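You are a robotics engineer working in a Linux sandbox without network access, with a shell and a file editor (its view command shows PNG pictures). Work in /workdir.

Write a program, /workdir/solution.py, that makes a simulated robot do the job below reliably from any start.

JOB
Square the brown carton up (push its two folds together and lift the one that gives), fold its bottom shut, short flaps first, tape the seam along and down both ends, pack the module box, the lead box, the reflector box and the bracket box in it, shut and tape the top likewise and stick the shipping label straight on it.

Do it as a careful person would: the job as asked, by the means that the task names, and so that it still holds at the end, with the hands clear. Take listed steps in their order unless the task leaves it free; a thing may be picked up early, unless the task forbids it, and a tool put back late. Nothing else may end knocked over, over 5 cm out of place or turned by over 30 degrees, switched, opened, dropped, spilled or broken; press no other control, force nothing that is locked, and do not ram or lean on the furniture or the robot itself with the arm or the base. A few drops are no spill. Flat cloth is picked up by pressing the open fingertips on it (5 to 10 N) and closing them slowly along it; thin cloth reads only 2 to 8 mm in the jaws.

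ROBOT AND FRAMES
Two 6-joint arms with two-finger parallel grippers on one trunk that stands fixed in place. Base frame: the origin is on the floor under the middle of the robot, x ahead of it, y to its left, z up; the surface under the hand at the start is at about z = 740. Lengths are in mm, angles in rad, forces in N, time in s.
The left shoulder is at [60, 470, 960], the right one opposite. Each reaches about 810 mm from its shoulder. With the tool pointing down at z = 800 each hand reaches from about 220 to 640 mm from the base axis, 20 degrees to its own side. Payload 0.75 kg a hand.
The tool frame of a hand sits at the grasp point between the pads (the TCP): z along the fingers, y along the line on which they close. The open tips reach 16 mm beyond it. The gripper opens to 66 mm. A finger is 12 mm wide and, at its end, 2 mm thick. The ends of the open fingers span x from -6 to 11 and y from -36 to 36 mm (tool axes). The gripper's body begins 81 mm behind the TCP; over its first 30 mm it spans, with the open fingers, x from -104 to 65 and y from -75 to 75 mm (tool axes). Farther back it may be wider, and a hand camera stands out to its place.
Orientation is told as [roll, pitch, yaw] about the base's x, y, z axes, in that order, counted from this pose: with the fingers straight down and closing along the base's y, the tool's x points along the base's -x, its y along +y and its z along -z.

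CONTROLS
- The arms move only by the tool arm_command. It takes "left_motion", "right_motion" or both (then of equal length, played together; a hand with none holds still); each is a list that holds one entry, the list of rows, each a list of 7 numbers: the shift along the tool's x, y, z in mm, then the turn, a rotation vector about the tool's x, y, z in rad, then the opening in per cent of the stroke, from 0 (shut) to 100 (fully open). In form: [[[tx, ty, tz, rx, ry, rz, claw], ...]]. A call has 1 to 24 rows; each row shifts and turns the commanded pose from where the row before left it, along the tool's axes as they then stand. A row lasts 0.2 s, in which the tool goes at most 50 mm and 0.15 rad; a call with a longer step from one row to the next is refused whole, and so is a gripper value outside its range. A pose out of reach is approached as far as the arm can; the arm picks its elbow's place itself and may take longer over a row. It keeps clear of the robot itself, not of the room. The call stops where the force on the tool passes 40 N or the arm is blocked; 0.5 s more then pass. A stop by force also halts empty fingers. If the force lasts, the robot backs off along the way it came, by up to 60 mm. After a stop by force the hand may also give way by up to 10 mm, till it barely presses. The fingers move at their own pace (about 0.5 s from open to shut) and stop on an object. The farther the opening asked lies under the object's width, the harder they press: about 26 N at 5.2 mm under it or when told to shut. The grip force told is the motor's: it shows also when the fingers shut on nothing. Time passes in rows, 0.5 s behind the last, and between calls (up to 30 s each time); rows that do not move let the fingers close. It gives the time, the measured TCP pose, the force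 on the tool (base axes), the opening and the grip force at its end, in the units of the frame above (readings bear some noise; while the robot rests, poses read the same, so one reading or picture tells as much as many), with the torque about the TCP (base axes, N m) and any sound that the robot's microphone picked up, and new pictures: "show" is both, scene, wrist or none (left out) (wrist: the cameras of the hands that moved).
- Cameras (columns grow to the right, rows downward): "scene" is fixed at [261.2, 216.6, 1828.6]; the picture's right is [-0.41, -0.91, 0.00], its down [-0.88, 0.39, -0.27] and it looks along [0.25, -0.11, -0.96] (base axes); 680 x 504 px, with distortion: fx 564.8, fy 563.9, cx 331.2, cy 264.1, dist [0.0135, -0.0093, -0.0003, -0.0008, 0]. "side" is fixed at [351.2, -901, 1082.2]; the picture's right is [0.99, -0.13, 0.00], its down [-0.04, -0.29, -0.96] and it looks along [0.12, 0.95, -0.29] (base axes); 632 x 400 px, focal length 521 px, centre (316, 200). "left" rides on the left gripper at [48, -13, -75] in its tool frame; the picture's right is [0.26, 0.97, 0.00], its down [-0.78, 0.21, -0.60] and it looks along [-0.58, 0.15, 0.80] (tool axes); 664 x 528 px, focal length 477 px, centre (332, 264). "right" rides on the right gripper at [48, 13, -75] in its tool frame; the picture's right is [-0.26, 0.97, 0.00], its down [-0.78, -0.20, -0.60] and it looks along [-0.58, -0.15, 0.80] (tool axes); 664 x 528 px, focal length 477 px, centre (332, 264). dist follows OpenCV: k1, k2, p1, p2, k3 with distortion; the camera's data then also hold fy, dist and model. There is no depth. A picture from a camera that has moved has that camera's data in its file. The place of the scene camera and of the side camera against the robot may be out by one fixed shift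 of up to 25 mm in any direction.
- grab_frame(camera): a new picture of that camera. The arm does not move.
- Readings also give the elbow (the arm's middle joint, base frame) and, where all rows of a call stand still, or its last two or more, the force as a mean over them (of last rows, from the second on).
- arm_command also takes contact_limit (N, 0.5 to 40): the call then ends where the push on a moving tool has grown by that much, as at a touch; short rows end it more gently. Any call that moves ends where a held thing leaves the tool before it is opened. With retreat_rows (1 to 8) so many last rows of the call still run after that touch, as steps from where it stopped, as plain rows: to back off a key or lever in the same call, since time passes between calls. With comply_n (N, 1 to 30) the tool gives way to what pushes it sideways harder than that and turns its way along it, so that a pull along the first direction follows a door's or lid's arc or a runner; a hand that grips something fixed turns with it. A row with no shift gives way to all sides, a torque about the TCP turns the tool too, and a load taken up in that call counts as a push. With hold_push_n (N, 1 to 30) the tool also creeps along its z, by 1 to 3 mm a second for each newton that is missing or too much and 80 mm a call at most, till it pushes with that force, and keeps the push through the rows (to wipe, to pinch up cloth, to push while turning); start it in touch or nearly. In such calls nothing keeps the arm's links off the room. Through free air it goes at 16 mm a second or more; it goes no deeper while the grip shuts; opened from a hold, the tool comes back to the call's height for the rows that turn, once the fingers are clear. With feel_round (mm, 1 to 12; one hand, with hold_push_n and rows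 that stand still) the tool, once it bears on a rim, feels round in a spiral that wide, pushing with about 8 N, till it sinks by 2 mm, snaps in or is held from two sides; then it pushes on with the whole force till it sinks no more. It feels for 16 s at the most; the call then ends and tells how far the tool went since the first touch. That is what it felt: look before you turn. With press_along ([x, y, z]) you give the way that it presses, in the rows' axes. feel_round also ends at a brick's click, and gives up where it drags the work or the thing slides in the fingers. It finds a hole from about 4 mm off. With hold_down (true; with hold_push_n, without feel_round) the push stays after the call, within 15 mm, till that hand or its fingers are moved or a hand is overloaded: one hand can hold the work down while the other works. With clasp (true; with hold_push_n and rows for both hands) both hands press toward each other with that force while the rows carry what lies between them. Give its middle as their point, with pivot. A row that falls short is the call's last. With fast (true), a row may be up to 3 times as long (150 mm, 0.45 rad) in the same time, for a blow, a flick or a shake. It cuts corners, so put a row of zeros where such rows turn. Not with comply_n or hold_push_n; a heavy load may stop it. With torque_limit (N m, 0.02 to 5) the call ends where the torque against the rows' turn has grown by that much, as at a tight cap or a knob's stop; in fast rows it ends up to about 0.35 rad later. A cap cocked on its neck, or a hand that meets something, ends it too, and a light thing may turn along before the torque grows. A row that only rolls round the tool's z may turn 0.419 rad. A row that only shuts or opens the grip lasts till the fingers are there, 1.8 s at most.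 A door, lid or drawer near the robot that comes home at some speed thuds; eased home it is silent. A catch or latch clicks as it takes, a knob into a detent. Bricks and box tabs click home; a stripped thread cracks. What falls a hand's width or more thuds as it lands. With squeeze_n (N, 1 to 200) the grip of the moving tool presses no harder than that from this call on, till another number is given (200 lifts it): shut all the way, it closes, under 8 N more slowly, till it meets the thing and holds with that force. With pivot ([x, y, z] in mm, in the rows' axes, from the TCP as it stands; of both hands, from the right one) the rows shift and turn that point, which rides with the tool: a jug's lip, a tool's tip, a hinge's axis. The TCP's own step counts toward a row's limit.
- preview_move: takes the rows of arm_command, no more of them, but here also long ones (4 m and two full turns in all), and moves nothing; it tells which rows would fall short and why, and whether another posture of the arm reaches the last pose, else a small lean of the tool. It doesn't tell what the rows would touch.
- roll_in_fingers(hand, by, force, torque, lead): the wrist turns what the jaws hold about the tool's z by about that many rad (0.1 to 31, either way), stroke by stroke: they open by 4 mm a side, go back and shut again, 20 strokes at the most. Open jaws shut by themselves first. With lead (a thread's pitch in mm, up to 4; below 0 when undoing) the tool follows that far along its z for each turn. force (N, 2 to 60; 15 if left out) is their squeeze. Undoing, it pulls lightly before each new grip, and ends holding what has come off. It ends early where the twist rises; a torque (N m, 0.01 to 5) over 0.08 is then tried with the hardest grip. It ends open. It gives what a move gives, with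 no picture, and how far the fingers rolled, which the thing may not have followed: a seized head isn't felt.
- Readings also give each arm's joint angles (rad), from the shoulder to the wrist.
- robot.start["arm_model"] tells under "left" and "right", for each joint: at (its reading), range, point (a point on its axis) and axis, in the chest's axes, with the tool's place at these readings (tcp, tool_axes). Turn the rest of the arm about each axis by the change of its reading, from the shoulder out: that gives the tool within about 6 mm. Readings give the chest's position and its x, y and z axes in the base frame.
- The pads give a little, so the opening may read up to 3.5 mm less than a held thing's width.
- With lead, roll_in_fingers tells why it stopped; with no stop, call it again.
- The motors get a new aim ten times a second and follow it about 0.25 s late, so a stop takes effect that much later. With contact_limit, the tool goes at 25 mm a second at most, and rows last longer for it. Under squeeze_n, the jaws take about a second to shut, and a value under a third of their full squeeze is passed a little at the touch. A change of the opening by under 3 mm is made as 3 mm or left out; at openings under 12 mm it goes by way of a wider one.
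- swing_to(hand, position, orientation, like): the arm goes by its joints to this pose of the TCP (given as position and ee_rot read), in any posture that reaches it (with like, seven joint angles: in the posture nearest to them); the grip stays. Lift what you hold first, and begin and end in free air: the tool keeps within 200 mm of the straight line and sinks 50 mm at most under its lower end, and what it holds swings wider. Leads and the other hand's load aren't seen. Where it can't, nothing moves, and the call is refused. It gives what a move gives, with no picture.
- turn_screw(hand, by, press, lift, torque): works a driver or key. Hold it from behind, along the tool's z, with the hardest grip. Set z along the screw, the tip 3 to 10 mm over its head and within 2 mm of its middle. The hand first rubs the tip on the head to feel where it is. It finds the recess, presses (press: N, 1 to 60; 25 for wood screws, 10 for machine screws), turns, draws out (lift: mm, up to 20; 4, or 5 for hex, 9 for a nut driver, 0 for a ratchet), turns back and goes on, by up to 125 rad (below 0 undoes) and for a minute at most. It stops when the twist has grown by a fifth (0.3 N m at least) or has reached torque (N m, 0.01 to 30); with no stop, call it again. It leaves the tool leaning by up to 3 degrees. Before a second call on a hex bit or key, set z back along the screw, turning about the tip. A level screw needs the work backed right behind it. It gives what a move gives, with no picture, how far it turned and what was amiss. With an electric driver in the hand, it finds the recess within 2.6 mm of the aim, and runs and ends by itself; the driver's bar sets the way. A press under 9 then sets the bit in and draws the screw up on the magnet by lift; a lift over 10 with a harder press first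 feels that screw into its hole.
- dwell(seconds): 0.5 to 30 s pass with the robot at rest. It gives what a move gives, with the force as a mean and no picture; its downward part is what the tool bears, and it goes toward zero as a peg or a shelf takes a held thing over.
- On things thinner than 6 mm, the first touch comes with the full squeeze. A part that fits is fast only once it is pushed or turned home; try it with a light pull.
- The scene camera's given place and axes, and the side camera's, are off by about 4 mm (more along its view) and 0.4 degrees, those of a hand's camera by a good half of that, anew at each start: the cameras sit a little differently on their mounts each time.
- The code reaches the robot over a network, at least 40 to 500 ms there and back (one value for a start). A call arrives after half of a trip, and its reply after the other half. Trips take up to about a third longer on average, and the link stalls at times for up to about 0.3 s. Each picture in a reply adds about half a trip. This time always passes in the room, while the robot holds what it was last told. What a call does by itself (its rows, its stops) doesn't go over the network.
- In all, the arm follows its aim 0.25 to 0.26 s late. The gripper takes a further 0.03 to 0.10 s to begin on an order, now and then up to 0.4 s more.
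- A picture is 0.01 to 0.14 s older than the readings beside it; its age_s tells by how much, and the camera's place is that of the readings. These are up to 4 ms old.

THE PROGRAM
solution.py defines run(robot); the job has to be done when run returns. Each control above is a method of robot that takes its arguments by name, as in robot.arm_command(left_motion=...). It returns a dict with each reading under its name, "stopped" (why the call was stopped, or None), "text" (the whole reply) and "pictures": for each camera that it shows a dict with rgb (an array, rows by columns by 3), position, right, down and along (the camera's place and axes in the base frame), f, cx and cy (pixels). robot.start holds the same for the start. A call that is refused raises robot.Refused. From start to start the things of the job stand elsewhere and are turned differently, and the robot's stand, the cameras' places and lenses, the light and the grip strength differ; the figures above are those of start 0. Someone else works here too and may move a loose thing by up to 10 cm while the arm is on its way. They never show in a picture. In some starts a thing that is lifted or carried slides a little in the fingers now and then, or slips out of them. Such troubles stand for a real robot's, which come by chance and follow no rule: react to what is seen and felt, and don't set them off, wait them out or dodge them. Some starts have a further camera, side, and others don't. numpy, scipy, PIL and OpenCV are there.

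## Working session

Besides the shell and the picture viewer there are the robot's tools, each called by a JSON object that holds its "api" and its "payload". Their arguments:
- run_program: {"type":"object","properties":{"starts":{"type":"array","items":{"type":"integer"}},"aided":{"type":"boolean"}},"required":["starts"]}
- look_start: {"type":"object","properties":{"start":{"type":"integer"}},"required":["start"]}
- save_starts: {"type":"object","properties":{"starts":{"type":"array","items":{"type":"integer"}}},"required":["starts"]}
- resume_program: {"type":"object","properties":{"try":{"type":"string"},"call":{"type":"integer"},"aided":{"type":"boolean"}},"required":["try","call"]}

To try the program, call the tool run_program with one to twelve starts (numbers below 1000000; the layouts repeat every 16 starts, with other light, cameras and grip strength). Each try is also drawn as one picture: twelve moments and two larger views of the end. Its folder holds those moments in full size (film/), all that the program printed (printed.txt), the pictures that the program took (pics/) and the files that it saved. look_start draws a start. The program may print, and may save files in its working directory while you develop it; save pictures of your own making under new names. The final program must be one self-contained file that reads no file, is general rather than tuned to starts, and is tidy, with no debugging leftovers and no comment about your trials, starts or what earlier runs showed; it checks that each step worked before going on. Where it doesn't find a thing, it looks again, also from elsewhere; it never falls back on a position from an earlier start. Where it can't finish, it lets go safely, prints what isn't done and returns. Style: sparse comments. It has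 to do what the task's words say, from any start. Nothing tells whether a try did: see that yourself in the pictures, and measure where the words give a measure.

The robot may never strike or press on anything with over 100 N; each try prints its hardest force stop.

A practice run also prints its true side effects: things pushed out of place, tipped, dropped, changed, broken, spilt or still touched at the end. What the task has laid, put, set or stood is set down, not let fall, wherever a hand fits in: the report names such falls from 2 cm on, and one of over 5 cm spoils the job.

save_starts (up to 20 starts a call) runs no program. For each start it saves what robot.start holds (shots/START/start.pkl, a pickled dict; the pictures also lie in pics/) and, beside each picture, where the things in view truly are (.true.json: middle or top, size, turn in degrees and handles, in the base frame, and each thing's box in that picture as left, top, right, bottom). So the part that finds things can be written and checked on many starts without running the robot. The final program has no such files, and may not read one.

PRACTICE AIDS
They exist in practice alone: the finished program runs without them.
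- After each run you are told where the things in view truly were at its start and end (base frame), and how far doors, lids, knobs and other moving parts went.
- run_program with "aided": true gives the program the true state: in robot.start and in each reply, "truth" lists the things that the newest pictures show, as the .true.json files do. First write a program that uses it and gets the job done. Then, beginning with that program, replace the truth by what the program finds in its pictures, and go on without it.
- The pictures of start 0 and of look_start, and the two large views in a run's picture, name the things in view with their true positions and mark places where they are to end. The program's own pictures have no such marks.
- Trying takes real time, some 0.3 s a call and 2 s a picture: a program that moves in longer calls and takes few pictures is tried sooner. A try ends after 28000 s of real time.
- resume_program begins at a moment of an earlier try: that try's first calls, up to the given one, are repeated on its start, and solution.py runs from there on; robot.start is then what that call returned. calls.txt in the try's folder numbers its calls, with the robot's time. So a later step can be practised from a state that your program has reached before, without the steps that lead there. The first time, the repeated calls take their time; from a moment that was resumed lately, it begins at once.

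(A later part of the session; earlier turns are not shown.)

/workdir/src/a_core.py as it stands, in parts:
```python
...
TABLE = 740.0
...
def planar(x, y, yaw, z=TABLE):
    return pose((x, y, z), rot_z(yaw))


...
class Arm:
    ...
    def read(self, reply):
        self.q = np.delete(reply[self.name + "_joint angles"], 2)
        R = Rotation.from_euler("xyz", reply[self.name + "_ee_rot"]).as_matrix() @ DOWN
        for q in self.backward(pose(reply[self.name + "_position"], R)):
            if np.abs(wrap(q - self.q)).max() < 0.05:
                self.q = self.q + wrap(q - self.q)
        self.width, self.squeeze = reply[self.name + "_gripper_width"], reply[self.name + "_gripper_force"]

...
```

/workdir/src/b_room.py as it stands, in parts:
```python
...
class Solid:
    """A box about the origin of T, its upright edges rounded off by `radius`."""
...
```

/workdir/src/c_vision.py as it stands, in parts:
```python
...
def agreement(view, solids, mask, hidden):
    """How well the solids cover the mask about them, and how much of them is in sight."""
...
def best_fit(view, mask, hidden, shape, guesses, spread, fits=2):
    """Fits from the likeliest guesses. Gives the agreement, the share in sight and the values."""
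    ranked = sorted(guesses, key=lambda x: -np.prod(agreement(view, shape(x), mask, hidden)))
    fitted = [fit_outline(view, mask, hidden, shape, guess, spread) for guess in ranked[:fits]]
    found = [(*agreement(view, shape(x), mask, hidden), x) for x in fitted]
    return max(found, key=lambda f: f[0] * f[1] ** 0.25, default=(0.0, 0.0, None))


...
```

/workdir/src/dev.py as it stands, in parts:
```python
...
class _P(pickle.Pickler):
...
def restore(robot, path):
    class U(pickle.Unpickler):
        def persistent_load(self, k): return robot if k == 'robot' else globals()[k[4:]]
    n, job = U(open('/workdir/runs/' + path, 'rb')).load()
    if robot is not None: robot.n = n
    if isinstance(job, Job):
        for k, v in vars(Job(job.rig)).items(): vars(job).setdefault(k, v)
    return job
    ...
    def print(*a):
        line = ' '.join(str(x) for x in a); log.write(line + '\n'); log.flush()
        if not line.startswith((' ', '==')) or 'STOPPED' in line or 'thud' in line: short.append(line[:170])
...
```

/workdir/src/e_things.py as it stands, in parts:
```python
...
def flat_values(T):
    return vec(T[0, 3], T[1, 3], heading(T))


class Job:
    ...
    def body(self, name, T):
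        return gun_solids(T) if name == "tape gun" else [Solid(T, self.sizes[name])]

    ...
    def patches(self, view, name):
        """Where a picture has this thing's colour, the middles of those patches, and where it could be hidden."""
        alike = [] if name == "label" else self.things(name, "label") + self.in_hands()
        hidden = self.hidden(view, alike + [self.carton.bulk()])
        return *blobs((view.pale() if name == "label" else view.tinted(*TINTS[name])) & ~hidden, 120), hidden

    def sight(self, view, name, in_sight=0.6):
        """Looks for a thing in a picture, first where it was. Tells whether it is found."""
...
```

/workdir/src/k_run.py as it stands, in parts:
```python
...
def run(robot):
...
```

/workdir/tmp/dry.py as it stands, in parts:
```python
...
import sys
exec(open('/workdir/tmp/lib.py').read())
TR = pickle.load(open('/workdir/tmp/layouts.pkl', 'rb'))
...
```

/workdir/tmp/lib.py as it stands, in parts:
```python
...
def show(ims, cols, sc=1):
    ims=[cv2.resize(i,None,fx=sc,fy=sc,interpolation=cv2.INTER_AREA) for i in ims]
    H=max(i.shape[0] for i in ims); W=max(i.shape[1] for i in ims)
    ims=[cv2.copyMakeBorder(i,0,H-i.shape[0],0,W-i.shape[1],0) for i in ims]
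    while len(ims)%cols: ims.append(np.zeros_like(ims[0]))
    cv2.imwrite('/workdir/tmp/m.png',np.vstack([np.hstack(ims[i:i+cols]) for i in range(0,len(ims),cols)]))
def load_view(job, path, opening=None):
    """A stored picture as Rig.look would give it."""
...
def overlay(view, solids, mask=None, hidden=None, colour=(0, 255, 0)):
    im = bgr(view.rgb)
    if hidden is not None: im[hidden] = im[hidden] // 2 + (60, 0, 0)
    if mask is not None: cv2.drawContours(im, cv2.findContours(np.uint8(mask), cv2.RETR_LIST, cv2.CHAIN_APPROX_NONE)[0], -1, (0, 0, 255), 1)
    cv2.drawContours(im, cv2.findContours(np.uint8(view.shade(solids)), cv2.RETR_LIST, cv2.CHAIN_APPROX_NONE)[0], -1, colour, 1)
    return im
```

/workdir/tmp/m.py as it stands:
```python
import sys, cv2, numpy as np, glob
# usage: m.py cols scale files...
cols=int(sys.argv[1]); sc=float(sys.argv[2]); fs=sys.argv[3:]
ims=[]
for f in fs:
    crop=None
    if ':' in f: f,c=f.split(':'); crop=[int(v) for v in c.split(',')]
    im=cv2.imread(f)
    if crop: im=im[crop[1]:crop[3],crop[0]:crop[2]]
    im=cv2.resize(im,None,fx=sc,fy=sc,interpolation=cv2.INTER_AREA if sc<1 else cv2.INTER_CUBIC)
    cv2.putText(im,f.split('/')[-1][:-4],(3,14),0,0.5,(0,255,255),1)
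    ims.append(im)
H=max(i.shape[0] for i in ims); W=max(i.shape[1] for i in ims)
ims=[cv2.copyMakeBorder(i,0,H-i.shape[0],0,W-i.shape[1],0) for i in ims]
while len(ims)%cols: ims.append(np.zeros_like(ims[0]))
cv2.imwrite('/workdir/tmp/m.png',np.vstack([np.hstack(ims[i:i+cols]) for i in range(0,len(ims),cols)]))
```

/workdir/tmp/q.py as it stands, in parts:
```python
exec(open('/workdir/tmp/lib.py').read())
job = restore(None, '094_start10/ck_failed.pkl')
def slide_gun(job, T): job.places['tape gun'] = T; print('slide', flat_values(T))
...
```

```bash
cd /workdir; cat src/c_vision.py; for s in 23 25 27; do echo "--- $s"; tail -22 runs/106_start$s/log.txt | cut -c1-220; done
```

```text
# ---------------------------------------------------------------- pictures

class View:
    """A picture with its camera."""

    def __init__(self, picture, white=None, arm=None):
        self.rgb = np.asarray(picture["rgb"], np.float32) * (np.float32(1) if white is None else np.float32(white))
        self.T = camera_pose(picture)
        self.focal = vec(picture["f"], picture.get("fy", picture["f"]))
        self.centre = vec(picture["cx"], picture["cy"])
        self.dist = picture.get("dist")
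        self.arm, self.opening, self.q = arm, arm and arm.width, None

    def project(self, points, T=None):
        Q = apply(inv(self.T if T is None else T), points)
        u = Q[..., :2] / np.maximum(Q[..., 2:], 1.0)
        if self.dist is not None:
            k1, k2, p1, p2, k3 = self.dist
            x, y = u[..., :1], u[..., 1:]
            r = np.minimum(x * x + y * y, 1.5)
            u = u * (1 + r * (k1 + r * (k2 + r * k3))) + np.concatenate(
                [2 * p1 * x * y + p2 * (r + 2 * x * x), p1 * (r + 2 * y * y) + 2 * p2 * x * y], -1)
        return u * self.focal + self.centre

    def rays(self, pixels):
        u = (np.asarray(pixels, float) - self.centre) / self.focal
        if self.dist is not None:
            u = cv2.undistortPoints(u.reshape(-1, 1, 2), np.eye(3), np.asarray(self.dist, float)).reshape(u.shape)
        return np.concatenate([u, np.ones_like(u[..., :1])], -1) @ self.T[:3, :3].T

    def on_plane(self, pixels, z):
        d = self.rays(pixels)
        return self.T[:3, 3] + d * (z - self.T[2, 3]) / d[..., 2:]

    def sample(self, image, pixels, outside=0):
        g = np.clip(pixels, -9, 9000).astype(np.float32)
        return cv2.remap(image, g[..., 0], g[..., 1], cv2.INTER_LINEAR, borderValue=outside)

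    def flatten(self, frame, xs, ys, image=None):
        """The picture as it falls on the frame's xy plane; rows go with xs, columns with ys."""
        X, Y = np.meshgrid(xs, ys, indexing="ij")
        return self.sample(self.rgb if image is None else image,
                           self.project(apply(frame, np.stack([X, Y, 0 * X], -1))))

    def warmth(self):
        return (self.rgb[..., 0] - self.rgb[..., 2]) / (self.rgb.sum(2) + 40)

    def brightness(self):
        return np.log(self.rgb.sum(2) + 30)

    def colours(self):
        """Hue (-30 to 330 degrees), saturation and value."""
        h, s, v = cv2.split(cv2.cvtColor(cv2.GaussianBlur(self.rgb, (0, 0), 0.6) / 255, cv2.COLOR_RGB2HSV))
        return (h + 30) % 360 - 30, s, v

    def tinted(self, low, high, saturation):
        h, s, v = self.colours()
        return (h > low) & (h < high) & (s > saturation) & (v > 0.12)

    def pale(self):
        _, s, v = self.colours()
        return (s < 0.16) & (v > 0.68)

    def cover(self, bodies):
        """Where convex bodies, given by their corners, lie in the picture."""
        mask = np.zeros(self.rgb.shape[:2], np.uint8)
        for corners in bodies:
            depth = apply(inv(self.T), corners)[:, 2] - 15
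            i, j = np.nonzero((depth[:, None] > 0) & (depth < 0))
            cuts = corners[i] + (corners[j] - corners[i]) * (depth[i] / (depth[i] - depth[j]))[:, None]
            if depth.max() > 0:
                pixels = self.project(np.vstack([corners[depth > 0], cuts]))
                cv2.fillConvexPoly(mask, cv2.convexHull(np.int32(np.round(pixels * 16))), 1, shift=4)
        return mask > 0

    def shade(self, solids):
        return self.cover(solid.corners() for solid in solids)

    def fingers(self):
        """Where a hand's own fingers fill its picture."""
        if not self.arm:
            return np.zeros(self.rgb.shape[:2], bool)
        points = apply(self.T @ inv(self.arm.mount), finger_points(self.opening))
        near = grown(self.cover([points[0::2], points[1::2]]), 6)
        dark = (self.rgb.sum(2) < 190) & (np.abs(self.warmth()) < 0.06) & grown(near, 70)
        return near | grown(cv2.morphologyEx(np.uint8(dark), cv2.MORPH_OPEN, np.ones((15, 15))), 4)


def grown(mask, by):
    return cv2.dilate(mask.astype(np.uint8), np.ones((2 * by + 1, 2 * by + 1))) > 0


def blobs(mask, least):
    """The mask with its larger patches filled out to their hulls, and the patches' middles."""
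    filled, middles = np.zeros(mask.shape, np.uint8), []
    closed = cv2.morphologyEx(mask.astype(np.uint8), cv2.MORPH_CLOSE, np.ones((5, 5)))
    for contour in cv2.findContours(closed, cv2.RETR_EXTERNAL, cv2.CHAIN_APPROX_SIMPLE)[0]:
        hull = cv2.convexHull(contour)
        m = cv2.moments(hull)
        if m["m00"] > least:
            cv2.fillConvexPoly(filled, hull, 1)
            middles.append(vec(m["m10"], m["m01"]) / m["m00"])
    return filled > 0, middles


def agreement(view, solids, mask, hidden):
    """How well the solids cover the mask about them, and how much of them is in sight."""
    model = view.shade(solids)
    seen = model & ~hidden
    either = seen | (mask & ~hidden & grown(model, 4 + int(np.sqrt(model.sum()) / 8)))
    whole = np.vstack([view.project(solid.corners()) for solid in solids])
    framed = np.clip(whole, 0, mask.shape[::-1])
    inside = np.divide(*(cv2.contourArea(cv2.convexHull(np.float32(u))) + 1 for u in (framed, whole)))
    return (seen & mask).sum() / (either.sum() + 1), inside * seen.sum() / (model.sum() + 1)


def contour_of(view, solids, hidden):
    """The solids' outer contour as weights on their corners, with its normals."""
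    corners = [view.project(solid.corners()) for solid in solids]
    total, first = sum(len(u) for u in corners), 0
    weights, normals = [np.zeros((0, total))], [np.zeros((0, 2))]
    for u in corners:
        hull = cv2.convexHull(np.float32(u), returnPoints=False).ravel()
        for i, j in zip(hull, np.roll(hull, -1)):
            n = int(min(np.linalg.norm(u[j] - u[i]) / 3 + 0.6, 60))
            if n:
                w = np.zeros((n, total))
                w[:, first + j] = (np.arange(n) + 0.5) / n
                w[:, first + i] = 1 - w[:, first + j]
                weights.append(w)
                normals.append([unit((u[j] - u[i])[::-1] * (1, -1))] * n)
        first += len(u)
    weights, normals = np.vstack(weights), np.vstack(normals)
    outside = weights @ np.vstack(corners) + 2.5 * normals
    covered = map_coordinates(np.uint8(view.shade(solids) | hidden), outside.T[::-1], order=0, cval=1)
    return weights[covered == 0], normals[covered == 0]


def fit_outline(view, mask, hidden, shape, guess, spread):
    """The values for which the solids of shape(values) have the mask's outline."""
    gap = np.subtract(*(cv2.distanceTransform(np.uint8(m), cv2.DIST_L2, 5) for m in (~mask, mask)))
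    gap = np.clip(gap - 0.5 * np.sign(gap), -500, 500)
    x, spread = vec(*guess), vec(*spread)

    def pixels(values):
        return view.project(np.vstack([solid.corners() for solid in shape(values)]))

    for scale in (24, 16, 12, 8, 6, 4, 3, 2, 1.5, 1.2, 1.2):
        weights, normals = contour_of(view, shape(x), hidden)
        u = pixels(x)
        off = map_coordinates(gap, (weights @ u).T[::-1], order=1, mode="nearest")
        J = np.column_stack([(weights @ (pixels(x + 0.01 * step) - u) * normals).sum(1) * 100
                             for step in np.diag(spread)])
        w = 0.5 / (1 + (off / scale) ** 2) / max(1, scale / 3)
        x = x - spread * np.linalg.solve(J.T * w @ J + np.eye(len(x)), J.T @ (w * off) + (x - guess) / spread)
    return x


def best_fit(view, mask, hidden, shape, guesses, spread, fits=2):
    """Fits from the likeliest guesses. Gives the agreement, the share in sight and the values."""
    ranked = sorted(guesses, key=lambda x: -np.prod(agreement(view, shape(x), mask, hidden)))
    fitted = [fit_outline(view, mask, hidden, shape, guess, spread) for guess in ranked[:fits]]
    found = [(*agreement(view, shape(x), mask, hidden), x) for x in fitted]
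    return max(found, key=lambda f: f[0] * f[1] ** 0.25, default=(0.0, 0.0, None))


def outline(segments, spacing):
    """Points, directions and kinds along (from, to, kind) segments."""
    P, D, K = [], [], []
    for a, b, kind in segments:
        a, b = vec(*a), vec(*b)
        n = max(2, int(np.linalg.norm(b - a) / spacing) + 1)
        P.append(np.linspace(a, b, n))
        D += [unit(b - a)] * n
        K += [kind] * n
    return np.vstack(P), np.array(D), np.array(K)


def search(view, T, P, D, reach, score, hidden):
    """Seeks the best score across each point's line. Gives which were found, where, and the normals."""
    u = view.project(P, T)
    t = view.project(P + D, T) - u
    t /= np.linalg.norm(t, axis=1, keepdims=True) + 1e-9
    n = np.column_stack([t[:, 1], -t[:, 0]])
    s = np.arange(-reach - 8, reach + 9)
    grid = u[:, None] + n[:, None] * s[None, :, None]

    def profile(image, outside=0):
        return np.mean([view.sample(image, grid + k * t[:, None], outside) for k in (-3, -1.5, 0, 1.5, 3)], 0)

    value = score(profile)
    value[cv2.dilate((profile(hidden, 1) > 0).astype(np.uint8), np.ones((1, 5))) > 0] = 0
    value[:, :8] = value[:, -8:] = 0
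    i = value.argmax(1).clip(1, len(s) - 2)
    a, b, c = (value[np.arange(len(P)), i + k] for k in (-1, 0, 1))
    offset = s[i] + 0.5 * (a - c) / (a - 2 * b + c - 1e-9)
    return (b > 1) & (a > 0) & (c > 0), u + n * offset[:, None], n
--- 23
   #315 arm_command: heard: snap
  survey [331] [383. -12.] az -31 177 th 90 short 88 long 78 | true [([342.0, -73.0, 866.0], -30.0, 90)] tape gun [ 488.6 -297.2   -9.2]
== ck_07_tape_seam: call 343 t 957 cpu 20
  survey [349] [383. -12.] az -31 177 th 90 short 88 long 90 | true [([342.0, -73.0, 866.0], -30.0, 90)]
  glance [358] | true [383.  -8. 866.] az -30 axis [   0    0 -100] th 88 bb=90 fb=90 lb=90 rb=90
  survey [366] [401.  38.] az -10 177 th 90 short 88 long 90 | true [([386.0, -33.0, 866.0], -10.0, 90)]
  glance [374] | true [402.  42. 866.] az -10 axis [   0    0 -100] th 88 bb=90 fb=90 lb=90 rb=90
  survey [386] [401.  36.] az -10 177 th 90 short 88 long 90 | true [([392.0, -35.0, 792.0], 170.0, 90)]
== ck_08_turn_over: call 387 t 1049 cpu 23
  survey [388] [401.  37.] az -10 103 th 90 short 0 long 0 | true [([392.0, -35.0, 792.0], 170.0, 90)]
  glance [397] | true [403.  42. 792.] az -10 axis [  0   0 100] th 88 bb=90 fb=90
  survey [408] [398.  35.] az -9 103 th 90 short 0 long -59 | true [([390.0, -38.0, 792.0], 171.0, 90)]
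== ck_09_spread_flaps: call 408 t 1100 cpu 24
  survey [409] [398.  35.] az -9 103 th 90 short 0 long -59 | true [([390.0, -38.0, 792.0], 171.0, 90)]
pack: the module box was moved
  survey [416] [398.  35.] az -9 103 th 90 short 0 long -59 | true [([390.0, -38.0, 792.0], 171.0, 90)]
pack: the module box was moved
  survey [422] [398.  35.] az -9 103 th 90 short 0 long -59 | true [([390.0, -38.0, 792.0], 171.0, 90)]
pack: the module box was moved
GAVE UP Failed('the module box was moved') ['pack:2565', 'pick:2557', 'take_box:1415', 'check:22']
== ck_failed: call 425 t 1127 cpu 27
end [427] | true [400.  38. 792.] az -9 axis [  0   0 100] th 88 bb=90 bt=-59 fb=90 lb=90 rb=90
--- 25
   #314 arm_command: heard: snap
  survey [330] [403. -10.] az -37 177 th 90 short 88 long 88 | true [([360.0, -70.0, 866.0], -37.0, 90)] tape gun [ 432.3 -301.8    1.1]
== ck_07_tape_seam: call 342 t 815 cpu 26
  survey [348] [403. -10.] az -37 177 th 90 short 88 long 90 | true [([360.0, -70.0, 866.0], -37.0, 90)]
  glance [357] | true [407. -10. 866.] az -36 axis [   0    0 -100] th 88 bb=90 fb=90 lb=90 rb=90
  survey [365] [404.  39.] az -10 177 th 90 short 88 long 90 | true [([392.0, -35.0, 866.0], -10.0, 90)]
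  glance [375] | true [408.  40. 866.] az -10 axis [   0    0 -100] th 88 bb=90 fb=90 lb=90 rb=90
  survey [389] [407.  40.] az -10 177 th 90 short 88 long 90 | true [([400.0, -34.0, 792.0], 170.0, 90)]
== ck_08_turn_over: call 390 t 897 cpu 28
  survey [391] [406.  40.] az -10 103 th 90 short 0 long 1 | true [([400.0, -34.0, 792.0], 170.0, 90)]
  glance [400] | true [412.  42. 792.] az -10 axis [  0   0 100] th 88 bb=90 fb=90
  survey [411] [404.  38.] az -9 103 th 90 short 0 long -58 | true [([397.0, -37.0, 792.0], 170.0, 90)]
== ck_09_spread_flaps: call 411 t 939 cpu 29
  survey [412] [404.  38.] az -9 103 th 90 short 0 long -58 | true [([397.0, -37.0, 792.0], 170.0, 90)]
pack: the module box was moved
  survey [421] [404.  38.] az -9 103 th 90 short 0 long -58 | true [([397.0, -37.0, 792.0], 170.0, 90)]
pack: the module box was moved
  survey [429] [404.  38.] az -9 103 th 90 short 0 long -58 | true [([397.0, -37.0, 792.0], 170.0, 90)]
pack: the module box was moved
GAVE UP Failed('the module box was moved') ['pack:2565', 'pick:2557', 'take_box:1415', 'check:22']
== ck_failed: call 433 t 963 cpu 32
end [435] | true [408.  39. 792.] az -10 axis [  0   0 100] th 88 bb=90 bt=-58 fb=90 lb=90 rb=90
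--- 27
   #356 arm_command: heard: rip
   #359 arm_command: heard: rip
   #363 arm_command: heard: rip
   #364 arm_command: heard: rip
   #366 arm_command: heard: snap
  survey [382] [401. -14.] az -37 177 th 90 short 88 long 76 | true [([354.0, -75.0, 866.0], -37.0, 90)]
== ck_07_tape_seam: call 394 t 933 cpu 33
  survey [400] [401. -15.] az -37 177 th 90 short 88 long 90 | true [([354.0, -75.0, 866.0], -37.0, 90)]
  glance [409] | true [402. -15. 866.] az -37 axis [   0    0 -100] th 88 bb=90 fb=90 lb=90 rb=90
  survey [417] [401.  38.] az -10 177 th 90 short 88 long 90 | true [([387.0, -38.0, 866.0], -10.0, 90)]
  glance [428] | true [402.  38. 866.] az -10 axis [   0    0 -100] th 88 bb=90 fb=90 lb=90 rb=90
  survey [442] [401.  39.] az -10 177 th 90 short 88 long 90 | true [([391.0, -37.0, 792.0], 169.0, 90)]
== ck_08_turn_over: call 443 t 1024 cpu 36
  survey [444] [401.  40.] az -11 103 th 90 short 0 long 0 | true [([391.0, -37.0, 792.0], 169.0, 90)]
spread flaps: the bracket box was moved
  survey [460] [401.  40.] az -10 103 th 90 short 0 long 0 | true [([391.0, -37.0, 792.0], 169.0, 90)]
spread flaps: the bracket box was moved
  survey [474] [400.  40.] az -11 103 th 90 short 0 long 0 | true [([391.0, -37.0, 792.0], 169.0, 90)]
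spread flaps: the bracket box was moved
GAVE UP Failed('the bracket box was moved') ['spread_flaps:1953', 'glance:2876', 'glance:1312', 'check:22']
== ck_failed: call 481 t 1083 cpu 40
end [483] | true [403.  38. 792.] az -11 axis [  0   0 100] th 88 bb=90 fb=90
```

```bash
cd /workdir; cat tmp/lib.py; for s in 23 25 27; do ls runs/106_start$s/pics | grep png | tail -6 | tr '\n' ' '; echo; done; python3 - <<'E'
import glob,subprocess
f=[]
for s,pat in ((23,'left'),(25,'left'),(27,'scene')):
    g=sorted(glob.glob(f'runs/106_start{s}/pics/*_{pat}.png'))
    f.append(g[-1 if pat=='left' else -2])
print(f)
subprocess.run(['python3','tmp/m.py','3','0.9']+f)
E
```

```text
import glob
for _f in sorted(glob.glob('/workdir/src/[a-z]_*.py')) + ['/workdir/src/dev.py']: exec(compile(open(_f).read(), _f, 'exec'))
def bgr(a): return np.clip(a, 0, 255).astype(np.uint8)[..., ::-1].copy()
def show(ims, cols, sc=1):
    ims=[cv2.resize(i,None,fx=sc,fy=sc,interpolation=cv2.INTER_AREA) for i in ims]
    H=max(i.shape[0] for i in ims); W=max(i.shape[1] for i in ims)
    ims=[cv2.copyMakeBorder(i,0,H-i.shape[0],0,W-i.shape[1],0) for i in ims]
    while len(ims)%cols: ims.append(np.zeros_like(ims[0]))
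    cv2.imwrite('/workdir/tmp/m.png',np.vstack([np.hstack(ims[i:i+cols]) for i in range(0,len(ims),cols)]))
def load_view(job, path, opening=None):
    """A stored picture as Rig.look would give it."""
    from PIL import Image
    path = path if path.startswith('/') else '/workdir/runs/' + path
    pic = json.load(open(path[:-4] + '.json')); pic['rgb'] = np.asarray(Image.open(path).convert('RGB'))
    name = path[:-4].split('_')[-1]; arm = dict(left=job.rig.left, right=job.rig.right).get(name)
    old = Rig.call; Rig.call = lambda *a, **k: dict(pictures={name: pic})
    try: v = job.rig.look(arm)
    finally: Rig.call = old
    if opening is not None: v.opening = opening
    return v
def overlay(view, solids, mask=None, hidden=None, colour=(0, 255, 0)):
    im = bgr(view.rgb)
    if hidden is not None: im[hidden] = im[hidden] // 2 + (60, 0, 0)
    if mask is not None: cv2.drawContours(im, cv2.findContours(np.uint8(mask), cv2.RETR_LIST, cv2.CHAIN_APPROX_NONE)[0], -1, (0, 0, 255), 1)
    cv2.drawContours(im, cv2.findContours(np.uint8(view.shade(solids)), cv2.RETR_LIST, cv2.CHAIN_APPROX_NONE)[0], -1, colour, 1)
    return im
459_scene.png 462_left.png 465_scene.png 468_left.png 469_scene.png 470_side.png 
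460_scene.png 464_left.png 468_scene.png 472_left.png 473_scene.png 474_side.png 
504_scene.png 511_scene.png 518_scene.png 525_scene.png 526_scene.png 527_side.png 
['runs/106_start23/pics/468_left.png', 'runs/106_start25/pics/472_left.png', 'runs/106_start27/pics/525_scene.png']
```

View /workdir/tmp/m.png

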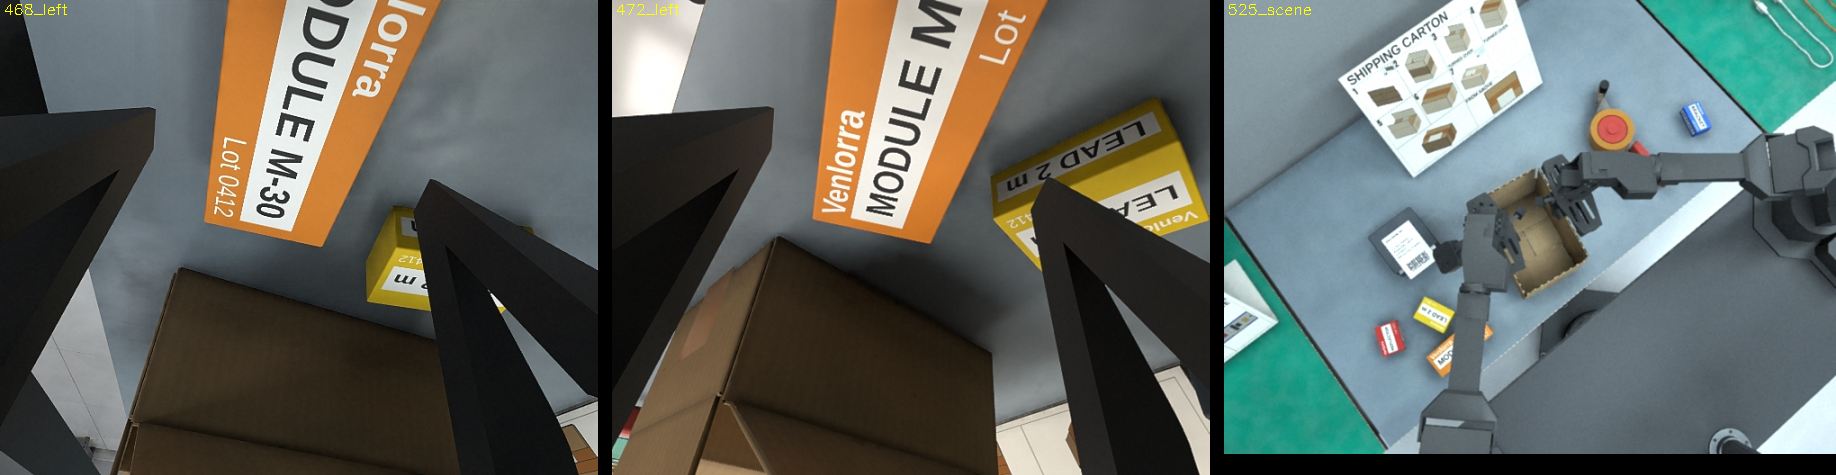

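```bash
cd /workdir; cat > tmp/t.py <<'E'
exec(open('/workdir/tmp/lib.py').read())
ims=[]
for run,pic,name in (('106_start23','468_left','module box'),('106_start25','472_left','module box'),('106_start27','525_scene','bracket box')):
    job=restore(None,run+'/ck_failed.pkl')
    v=load_view(job,f'{run}/pics/{pic}.png',66)
    T=job.places[name]
    mask,_,hidden=job.patches(v,name)
    print(run, flat_values(T)*(1,1,57.3), job.sizes[name], agreement(v,job.body(name,T),mask,hidden))
    ims.append(overlay(v,job.body(name,T),mask,hidden))
    size=job.sizes[name]
    print(best_fit(v,mask,hidden,lambda x:[Solid(planar(*x,TABLE+size[2]/2),size)],[flat_values(T)],(30,30,.5),3))
    print(job.sight(v,name,0.4), flat_values(job.places[name])*(1,1,57.3))
show(ims,3,.9)
E
python3 tmp/t.py; cat src/i_pack.py
```

```text
106_start23 [347.6 301.4 -90.4] [150.  58.  36.] (np.float64(0.6725450007102705), np.float64(0.48485916083417924))
(np.float64(0.69689811010682), np.float64(0.48689681266299367), array([348.6, 301.4,  -1.6]))
False [347.6 301.4 -90.4]
106_start25 [306.7 283.8 -69. ] [150.  58.  36.] (np.float64(0.5595007718901525), np.float64(0.45921744554596544))
(np.float64(0.5680485028891613), np.float64(0.45381637771272354), array([305.8, 284.4,  -1.2]))
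False [306.7 283.8 -69. ]
106_start27 [ 386.2 -494.   -17.9] [76 32 44] (np.float64(0.2239221140472879), np.float64(0.7922222222222223))
(np.float64(0.3300970873786408), np.float64(0.3669172932330827), array([ 385.1, -442.6,   -1.3]))
False [ 386.2 -494.   -17.9]


# ---------------------------------------------------------------- packing

FLOOR = 2 * CARD_THICK + 0.6
INSIDE = (WIDTH - CARD_THICK) / 2
PACKING_AZIMUTHS = (-15, -35, 5)


def packed_solids(job, carton):
    return [Solid(carton.place @ T, job.sizes[name]) for name, T in job.packed.items()]


def slots_for(job, name):
    """Places in the carton's frame. The module box lies along one wall and the others are stacked across
    beside it, in the middle, where the short flaps do not sweep."""
    size = job.sizes[name]
    if name == "module box":
        return [pose((0, 0, FLOOR + size[2] / 2), rot_z(yaw)) for yaw in (0, np.pi)]
    side = -np.sign(job.packed["module box"][1, 3])
    below = FLOOR + sum(job.sizes[other][2] for other in job.packed if other != "module box")
    y = INSIDE - size[0] / 2 + 2.5 if below == FLOOR else 30
    return [pose((0, side * y, below + size[2] / 2), rot_z(yaw)) for yaw in (np.pi / 2, -np.pi / 2)]


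def plan_put(job, carton, arm, name, hold):
    """The way down into the carton. Beside the module box, a box slides down the wall."""
    size, options = job.sizes[name], []
    for slot in slots_for(job, name):
        y, z = slot[1:3, 3]
        over = max(12, FLOOR + 48 + size[2] / 2 - z)
        for gap in (0, 6, 12):
            way = [(0, -y / 2, 125 + size[2] / 2 - z), (0, -y / 4, over + 15), (0, -y / 4, over), (0, 0, over), (0, 0, gap)]
            poses = [carton.place @ shifted(slot, d) @ hold for d in way]
            options.append((gap / 10, poses, (poses, slot)))
    points = np.vstack([BODY, finger_points(min(STROKE, width_in(size, hold) + 7))])
    return rate(arm, options, points, carton.panels() + packed_solids(job, carton) + job.solids(name), 8)


def plan_shove(job, carton, arm):
    """The fingertips' way to push the module box against the wall on this arm's side."""
    side, size = arm.side * np.sign(carton.place[1, 1]), job.sizes["module box"]
    first, last = job.packed["module box"][1, 3] - side * size[1] / 2, side * (INSIDE - size[1] + 1)
    options, z = [], FLOOR + size[2] - 12
    for begin in (-14, -20, -26, -32):
        for end in (0, 8, -8):
            for roll in (0, 180):
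                start = first - side * (11 - begin / 4)
                spots = [(start, 135, begin), (start, z, begin), (last, z, end), (last - 10 * side, z, end), (start, 135, begin)]
                poses = [carton.place @ touch(vec(0, y, up), -side * EY, stance(90 * side, tilt, roll)) for y, up, tilt in spots]
                options.append((abs(end) / 30 - (begin + 14) / 40, poses, (poses, side)))
    return rate(arm, options, SHUT_HAND, carton.panels() + job.solids(), 8)


def shove_module(job):
    rig = job.rig
    job.survey(free=("long",), wanted=["lead box"])
    arm = rig.left if job.places["lead box"][1, 3] > 0 else rig.right
    arrange(job, lambda carton: plan_shove(job, carton, arm)[0] / 2, PACKING_AZIMUTHS, 35 * arm.side)
    _, (poses, side), posture = plan_shove(job, job.carton, arm)
    job.go(arm, posture, 0)
    job.glance()
    rig.move(arm, poses[1], step=12)
    rig.move(arm, *poses[2:4], step=4)
    rig.move(arm, poses[4], step=12)
    job.packed["module box"][1, 3] = side * (INSIDE - job.sizes["module box"][1] / 2)


def plan_pick(job, carton, name, grasps):
    def plan(grasp):
        arm, hold, _ = grasp
        check(room(reaching(job.places[name] @ hold), OPEN_HAND, carton.panels()) > 12, f"the carton is in the way of the {name}")
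        cost = plan_put(job, carton, arm, name, hold)[0]
        return cost, (cost, grasp)

    return cheapest(plan, grasps)


def plan_draw(job, carton, arm, name):
    """The fingertips' way to hook over the far edge of a box and draw it closer."""
    box, size, solids = job.places[name], job.sizes[name], job.solids(name) + [carton.bulk()]
    toward, options = azimuth_of(box[:3, 3] - arm.shoulder), []
    for axis, half in ((sign * box[:3, k], size[k] / 2) for k in (0, 1) for sign in (1, -1)):
        off = wrap(azimuth_of(axis) - toward, 360)
        barred = room([shifted(box, -d * axis) for d in (25, 50, 80)], Solid(pose(), size).points(), solids) < 3
        for tilt, turn, aside, roll in product((42, 32, 52), (0, 12, -12, 25, -25, 45, -45), (0, 14), (0, 180)):
            if max(abs(off), abs(off - turn)) < 70:
                spot = box[:3, 3] + size[2] / 2 * EZ + axis * (half + 7 + 9 * np.tan(rad(tilt))) + np.copysign(aside, off) * np.cross(EZ, axis)
                poses = [tip_at(spot + d, stance(toward + turn, tilt, roll))
                         for d in (30 * EZ, -10 * EZ, -10 * EZ - 90 * axis, 40 * EZ - 85 * axis)]
                options.append((abs(off) / 60 + tilt / 60 + abs(turn) / 90 + aside / 50 + 3 * barred, poses, poses))
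    return rate(arm, options, SHUT_HAND, solids + [TOP], 12)


def draw_near(job, name):
    arm = job.rig.left if job.places[name][1, 3] > 0 else job.rig.right
    arrange(job, lambda carton: plan_draw(job, carton, arm, name)[0] / 2, PACKING_AZIMUTHS, -70 * arm.side)
    _, poses, posture = plan_draw(job, job.carton, arm, name)
    job.go(arm, posture, 0)
    job.glance()
    job.rig.move(arm, *poses[1:], step=6)
    job.survey(free=("long",), wanted=[name])


def easiest(grasps, name):
    check(grasps, f"no hand can take the {name}")
    return min(cost for cost, _ in grasps), grasps


def fetch(job, name):
    """Takes a box that lies where the carton has to stand and sets it down at the side."""
    arrange(job, lambda carton: easiest(grasps_for(job, name, job.solids(name) + [carton.bulk()]), name)[0] / 2,
            PACKING_AZIMUTHS, -np.copysign(70, job.places[name][1, 3]))
    plan_aside(job, name, [job.carton.bulk()])[1]()
    job.survey(free=("long",), wanted=[name])


def pick(job, name):
    def plan(job):
        return easiest(grasps_for(job, name, job.solids(name)), name)

    def prepare():
        _, grasps = with_room(job, plan, 1.5, name)
        arrange(job, lambda carton: plan_pick(job, carton, name, grasps)[0] / 2, PACKING_AZIMUTHS, 35 * grasps[0][1][0].side)

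    for _ in range(3):
        if not grasps_for(job, name, board_plate(job.board, 120.0)):
            draw_near(job, name)
    try:
        prepare()
    except Failed:
        fetch(job, name)
        prepare()
    _, grasp = plan_pick(job, job.carton, name, plan(job)[1])
    take_box(job, name, *grasp)
    return grasp[0]


def pack(job, name):
    rig = job.rig
    holding = [arm for arm, (held, _) in job.held.items() if held == name]
    job.survey(free=("long",), wanted=[name] * (not holding))
    arm = holding[0] if holding else pick(job, name)
    job.go(arm, plan_put(job, job.carton, arm, name, job.held[arm][1])[2])
    job.check_grip(arm)
    job.glance()
    hold = job.held[arm][1]
    _, (poses, slot), _ = plan_put(job, job.carton, arm, name, hold)
    rig.move(arm, poses[0], step=14)
    rig.settle(arm)
    rig.move(arm, poses[1], step=12)
    rig.move(arm, *poses[2:], step=5)
    check(arm.miss()[2] < 12, f"the {name} does not go down into the carton")
    job.let_go(arm)
    rig.grip(arm, width_in(job.sizes[name], hold) + 7)
    job.loose.remove(name)
    job.packed[name] = slot
    rig.move(arm, shifted(poses[-1], 22 * EZ), step=5)
    rig.move(arm, poses[0], step=14)
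```

View /workdir/tmp/m.png

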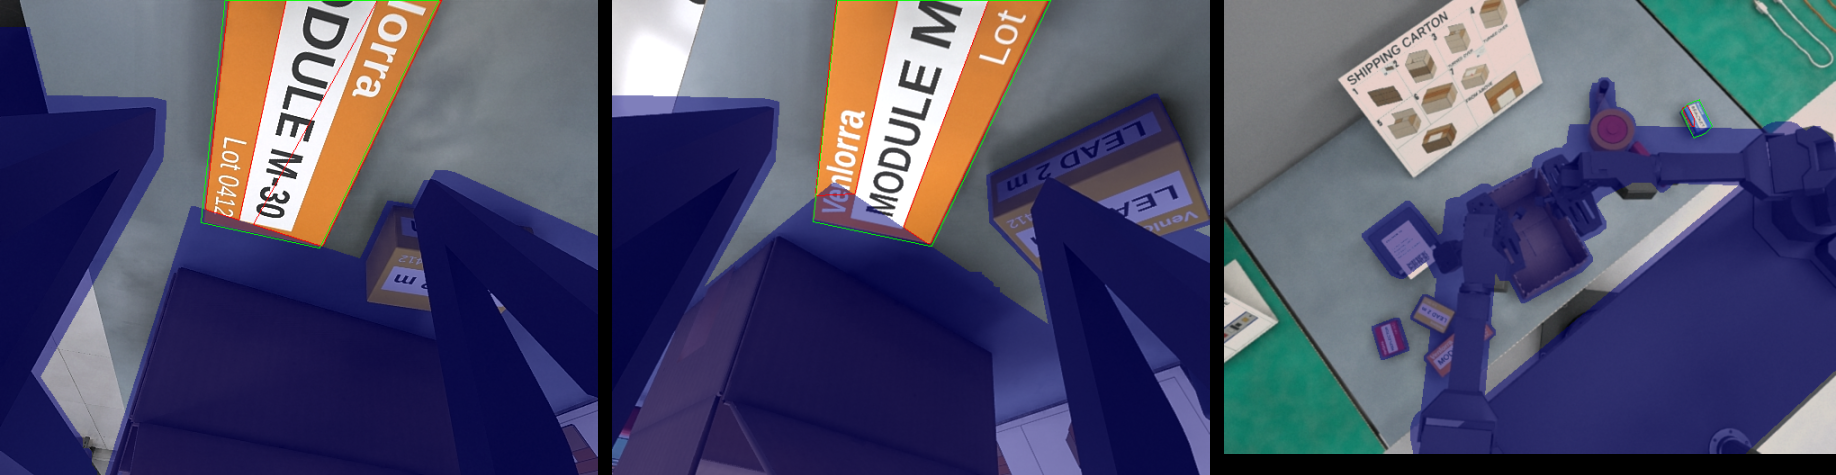

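```bash
cd /workdir; for s in 24 26; do echo "--- $s"; grep -n "" runs/106_start$s/log.txt | sed -n '4,40p' | cut -c1-200; done; grep -h "bracket" runs/106_start27/log.txt | cut -c1-20,120-330 | head -5; sed -n '/^def corner_pose/,$p' src/f_square.py
```

```text
--- 24
4:  survey [58] [476. -40.] az 1 lying th 1 short 0 long 0 | true [([475.0, -45.0, 742.0], -90.0, 0)]
5:  survey [59] [475. -41.] az 1 lying th 2 short 0 long 0 | true [([475.0, -45.0, 742.0], -90.0, 0)]
6:  glance [67] | true [ 475. -120.  746.] az 90 axis [100   0   0] th 2 
7:  glance [86] | true [ 462. -132.  746.] az 83 axis [ 99 -12   0] th 2 
8:  survey [115] [472. -53.] az -7 lying th 45 short 0 long 0 | true [([471.0, -56.0, 742.0], -97.0, 0)]
9:== ck_02_open_flat: call 115 t 158 cpu 10
10:  glance [121] | true [ 464. -110.  796.] az 83 axis [ 99 -12   0] th 44 
11:  survey [131] [ 419. -104.] az -93 177 th 51 short 0 long 0 | true [([357.0, -63.0, 866.0], -93.0, 90)]
12:== ck_03_stand_up: call 131 t 183 cpu 11
13:  survey [132] [ 419. -104.] az -93 177 th 51 short 0 long 0 | true [([357.0, -63.0, 866.0], -93.0, 90)]
14:  glance [141] | true [ 416. -111.  866.] az 87 axis [   0    0 -100] th 53 
15:  survey [156] [ 400. -101.] az 70 177 th 87 short 0 long 0 | true [([327.0, -76.0, 866.0], -110.0, 90)]
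16:  glance [164] | true [ 398. -107.  866.] az 69 axis [   0    0 -100] th 87 
17:  survey [179] [400. -98.] az 68 177 th 94 short 0 long 0 | true [([325.0, -78.0, 866.0], -112.0, 90)]
18:== ck_04_make_square: call 179 t 257 cpu 16
19:  survey [180] [400. -98.] az 68 177 th 94 short 0 long 0 | true [([325.0, -78.0, 866.0], -112.0, 90)]
20:  glance [187] | true [ 397. -104.  866.] az 68 axis [   0    0 -100] th 93 
21:  survey [214] [379.  12.] az -55 177 th 94 short 0 long 0 | true [389. -14. 866.] az -55 axis [   0    0 -100] th 76 
22:  glance [223] | true [389. -14. 866.] az -55 axis [   0    0 -100] th 76 
23:== ck_05_fold_short_flaps: call 239 t 530 cpu 24
24:  survey [255] [433. -42.] az -42 177 th 90 short 88 long 0 | true [450.   6. 866.] az -2 axis [   0    0 -100] th 58 fb=7
25:  glance [263] | true [449. -15. 874.] az -2 axis [  0  14 -99] th 59 fb=7
26:== ck_06_fold_long_flaps: call 272 t 699 cpu 29
27:tape seam: the carton is not as it should be
28:tape seam: the carton is not as it should be
29:tape seam: the carton is not as it should be
30:GAVE UP Failed('the carton is not as it should be') ['tape_seam:2412', 'survey:2872', 'survey:1351', 'check:22']
31:== ck_failed: call 331 t 788 cpu 49
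32:end [333] | true [([386.0, 2.0, 862.0], -43.0, 73)]
--- 26
4:  survey [58] [440.  -8.] az 13 lying th 1 short 0 long 0 | true [([440.0, -5.0, 742.0], -77.0, 0)]
5:  survey [59] [439.  -8.] az 13 lying th 2 short 0 long 0 | true [([440.0, -5.0, 742.0], -77.0, 0)]
6:  glance [63] | true [457. -78. 746.] az -77 axis [97 22  0] th 2 
7:  survey [72] [439.  -8.] az 13 lying th 2 short 0 long 0 | true [([440.0, -5.0, 742.0], -77.0, 0)]
8:  glance [80] | true [457. -78. 746.] az -77 axis [97 22  0] th 2 
9:  glance [98] | true [ 465. -123.  746.] az 84 axis [ 99 -10   0] th 2 
10:  survey [127] [473. -51.] az -7 lying th 45 short 0 long 0 | true [([473.0, -46.0, 742.0], -97.0, 0)]
11:== ck_02_open_flat: call 127 t 230 cpu 20
12:  glance [133] | true [ 466. -101.  795.] az 83 axis [ 99 -12   0] th 43 
13:  survey [143] [ 421. -111.] az -91 177 th 53 short 0 long 0 | true [([358.0, -62.0, 866.0], -91.0, 90)]
14:== ck_03_stand_up: call 143 t 258 cpu 21
15:  survey [144] [ 421. -111.] az -91 177 th 53 short 0 long 0 | true [([358.0, -62.0, 866.0], -91.0, 90)]
16:  glance [153] | true [ 420. -107.  866.] az 89 axis [   0    0 -100] th 54 
17:  survey [168] [ 410. -108.] az 64 177 th 87 short 0 long 0 | true [([342.0, -68.0, 866.0], -116.0, 90)]
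18:  glance [176] | true [ 410. -104.  866.] az 64 axis [   0    0 -100] th 87 
19:  survey [191] [ 399. -107.] az 67 177 th 94 short 0 long 0 | true [([326.0, -78.0, 866.0], -112.0, 90)]
20:== ck_04_make_square: call 191 t 344 cpu 23
21:  survey [192] [ 399. -107.] az 67 177 th 94 short 0 long 0 | true [([326.0, -78.0, 866.0], -112.0, 90)]
22:  glance [200] | true [ 398. -104.  866.] az 68 axis [   0    0 -100] th 93 
23:  survey [227] [423.  35.] az -49 177 th 94 short 0 long 0 | true [439.   3. 866.] az -49 axis [   0    0 -100] th 63 
24:  glance [236] | true [441.  11. 866.] az -47 axis [   0    0 -100] th 63 
25:  survey [262] [422.  52.] az -31 177 th 94 short 0 long 0 | true [444.  28. 866.] az -31 axis [   0    0 -100] th 61 
26:  glance [270] | true [444.  28. 866.] az -31 axis [   0    0 -100] th 61 
27:fold short flaps: the carton is not as it should be
28:fold short flaps: the carton is not as it should be
29:fold short flaps: the carton is not as it should be
30:GAVE UP Failed('the carton is not as it should be') ['fold_short_flaps:1922', 'survey:2872', 'survey:1351', 'check:22']
31:== ck_failed: call 332 t 600 cpu 46
32:end [334] | true [([381.0, -16.0, 866.0], -29.0, 90)]
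  survey [114] [423.06.9   -0.6] label [552.7 270.8   0.5] module box [314.  315.3  92.4] lead box [406.3 322.   24.8] bracket box [ 386.1 -493.9  -18.4] reflector box [427.5 435.6 -18. ]
spread flaps: the br
spread flaps: the br
spread flaps: the br
GAVE UP Failed('the 
```

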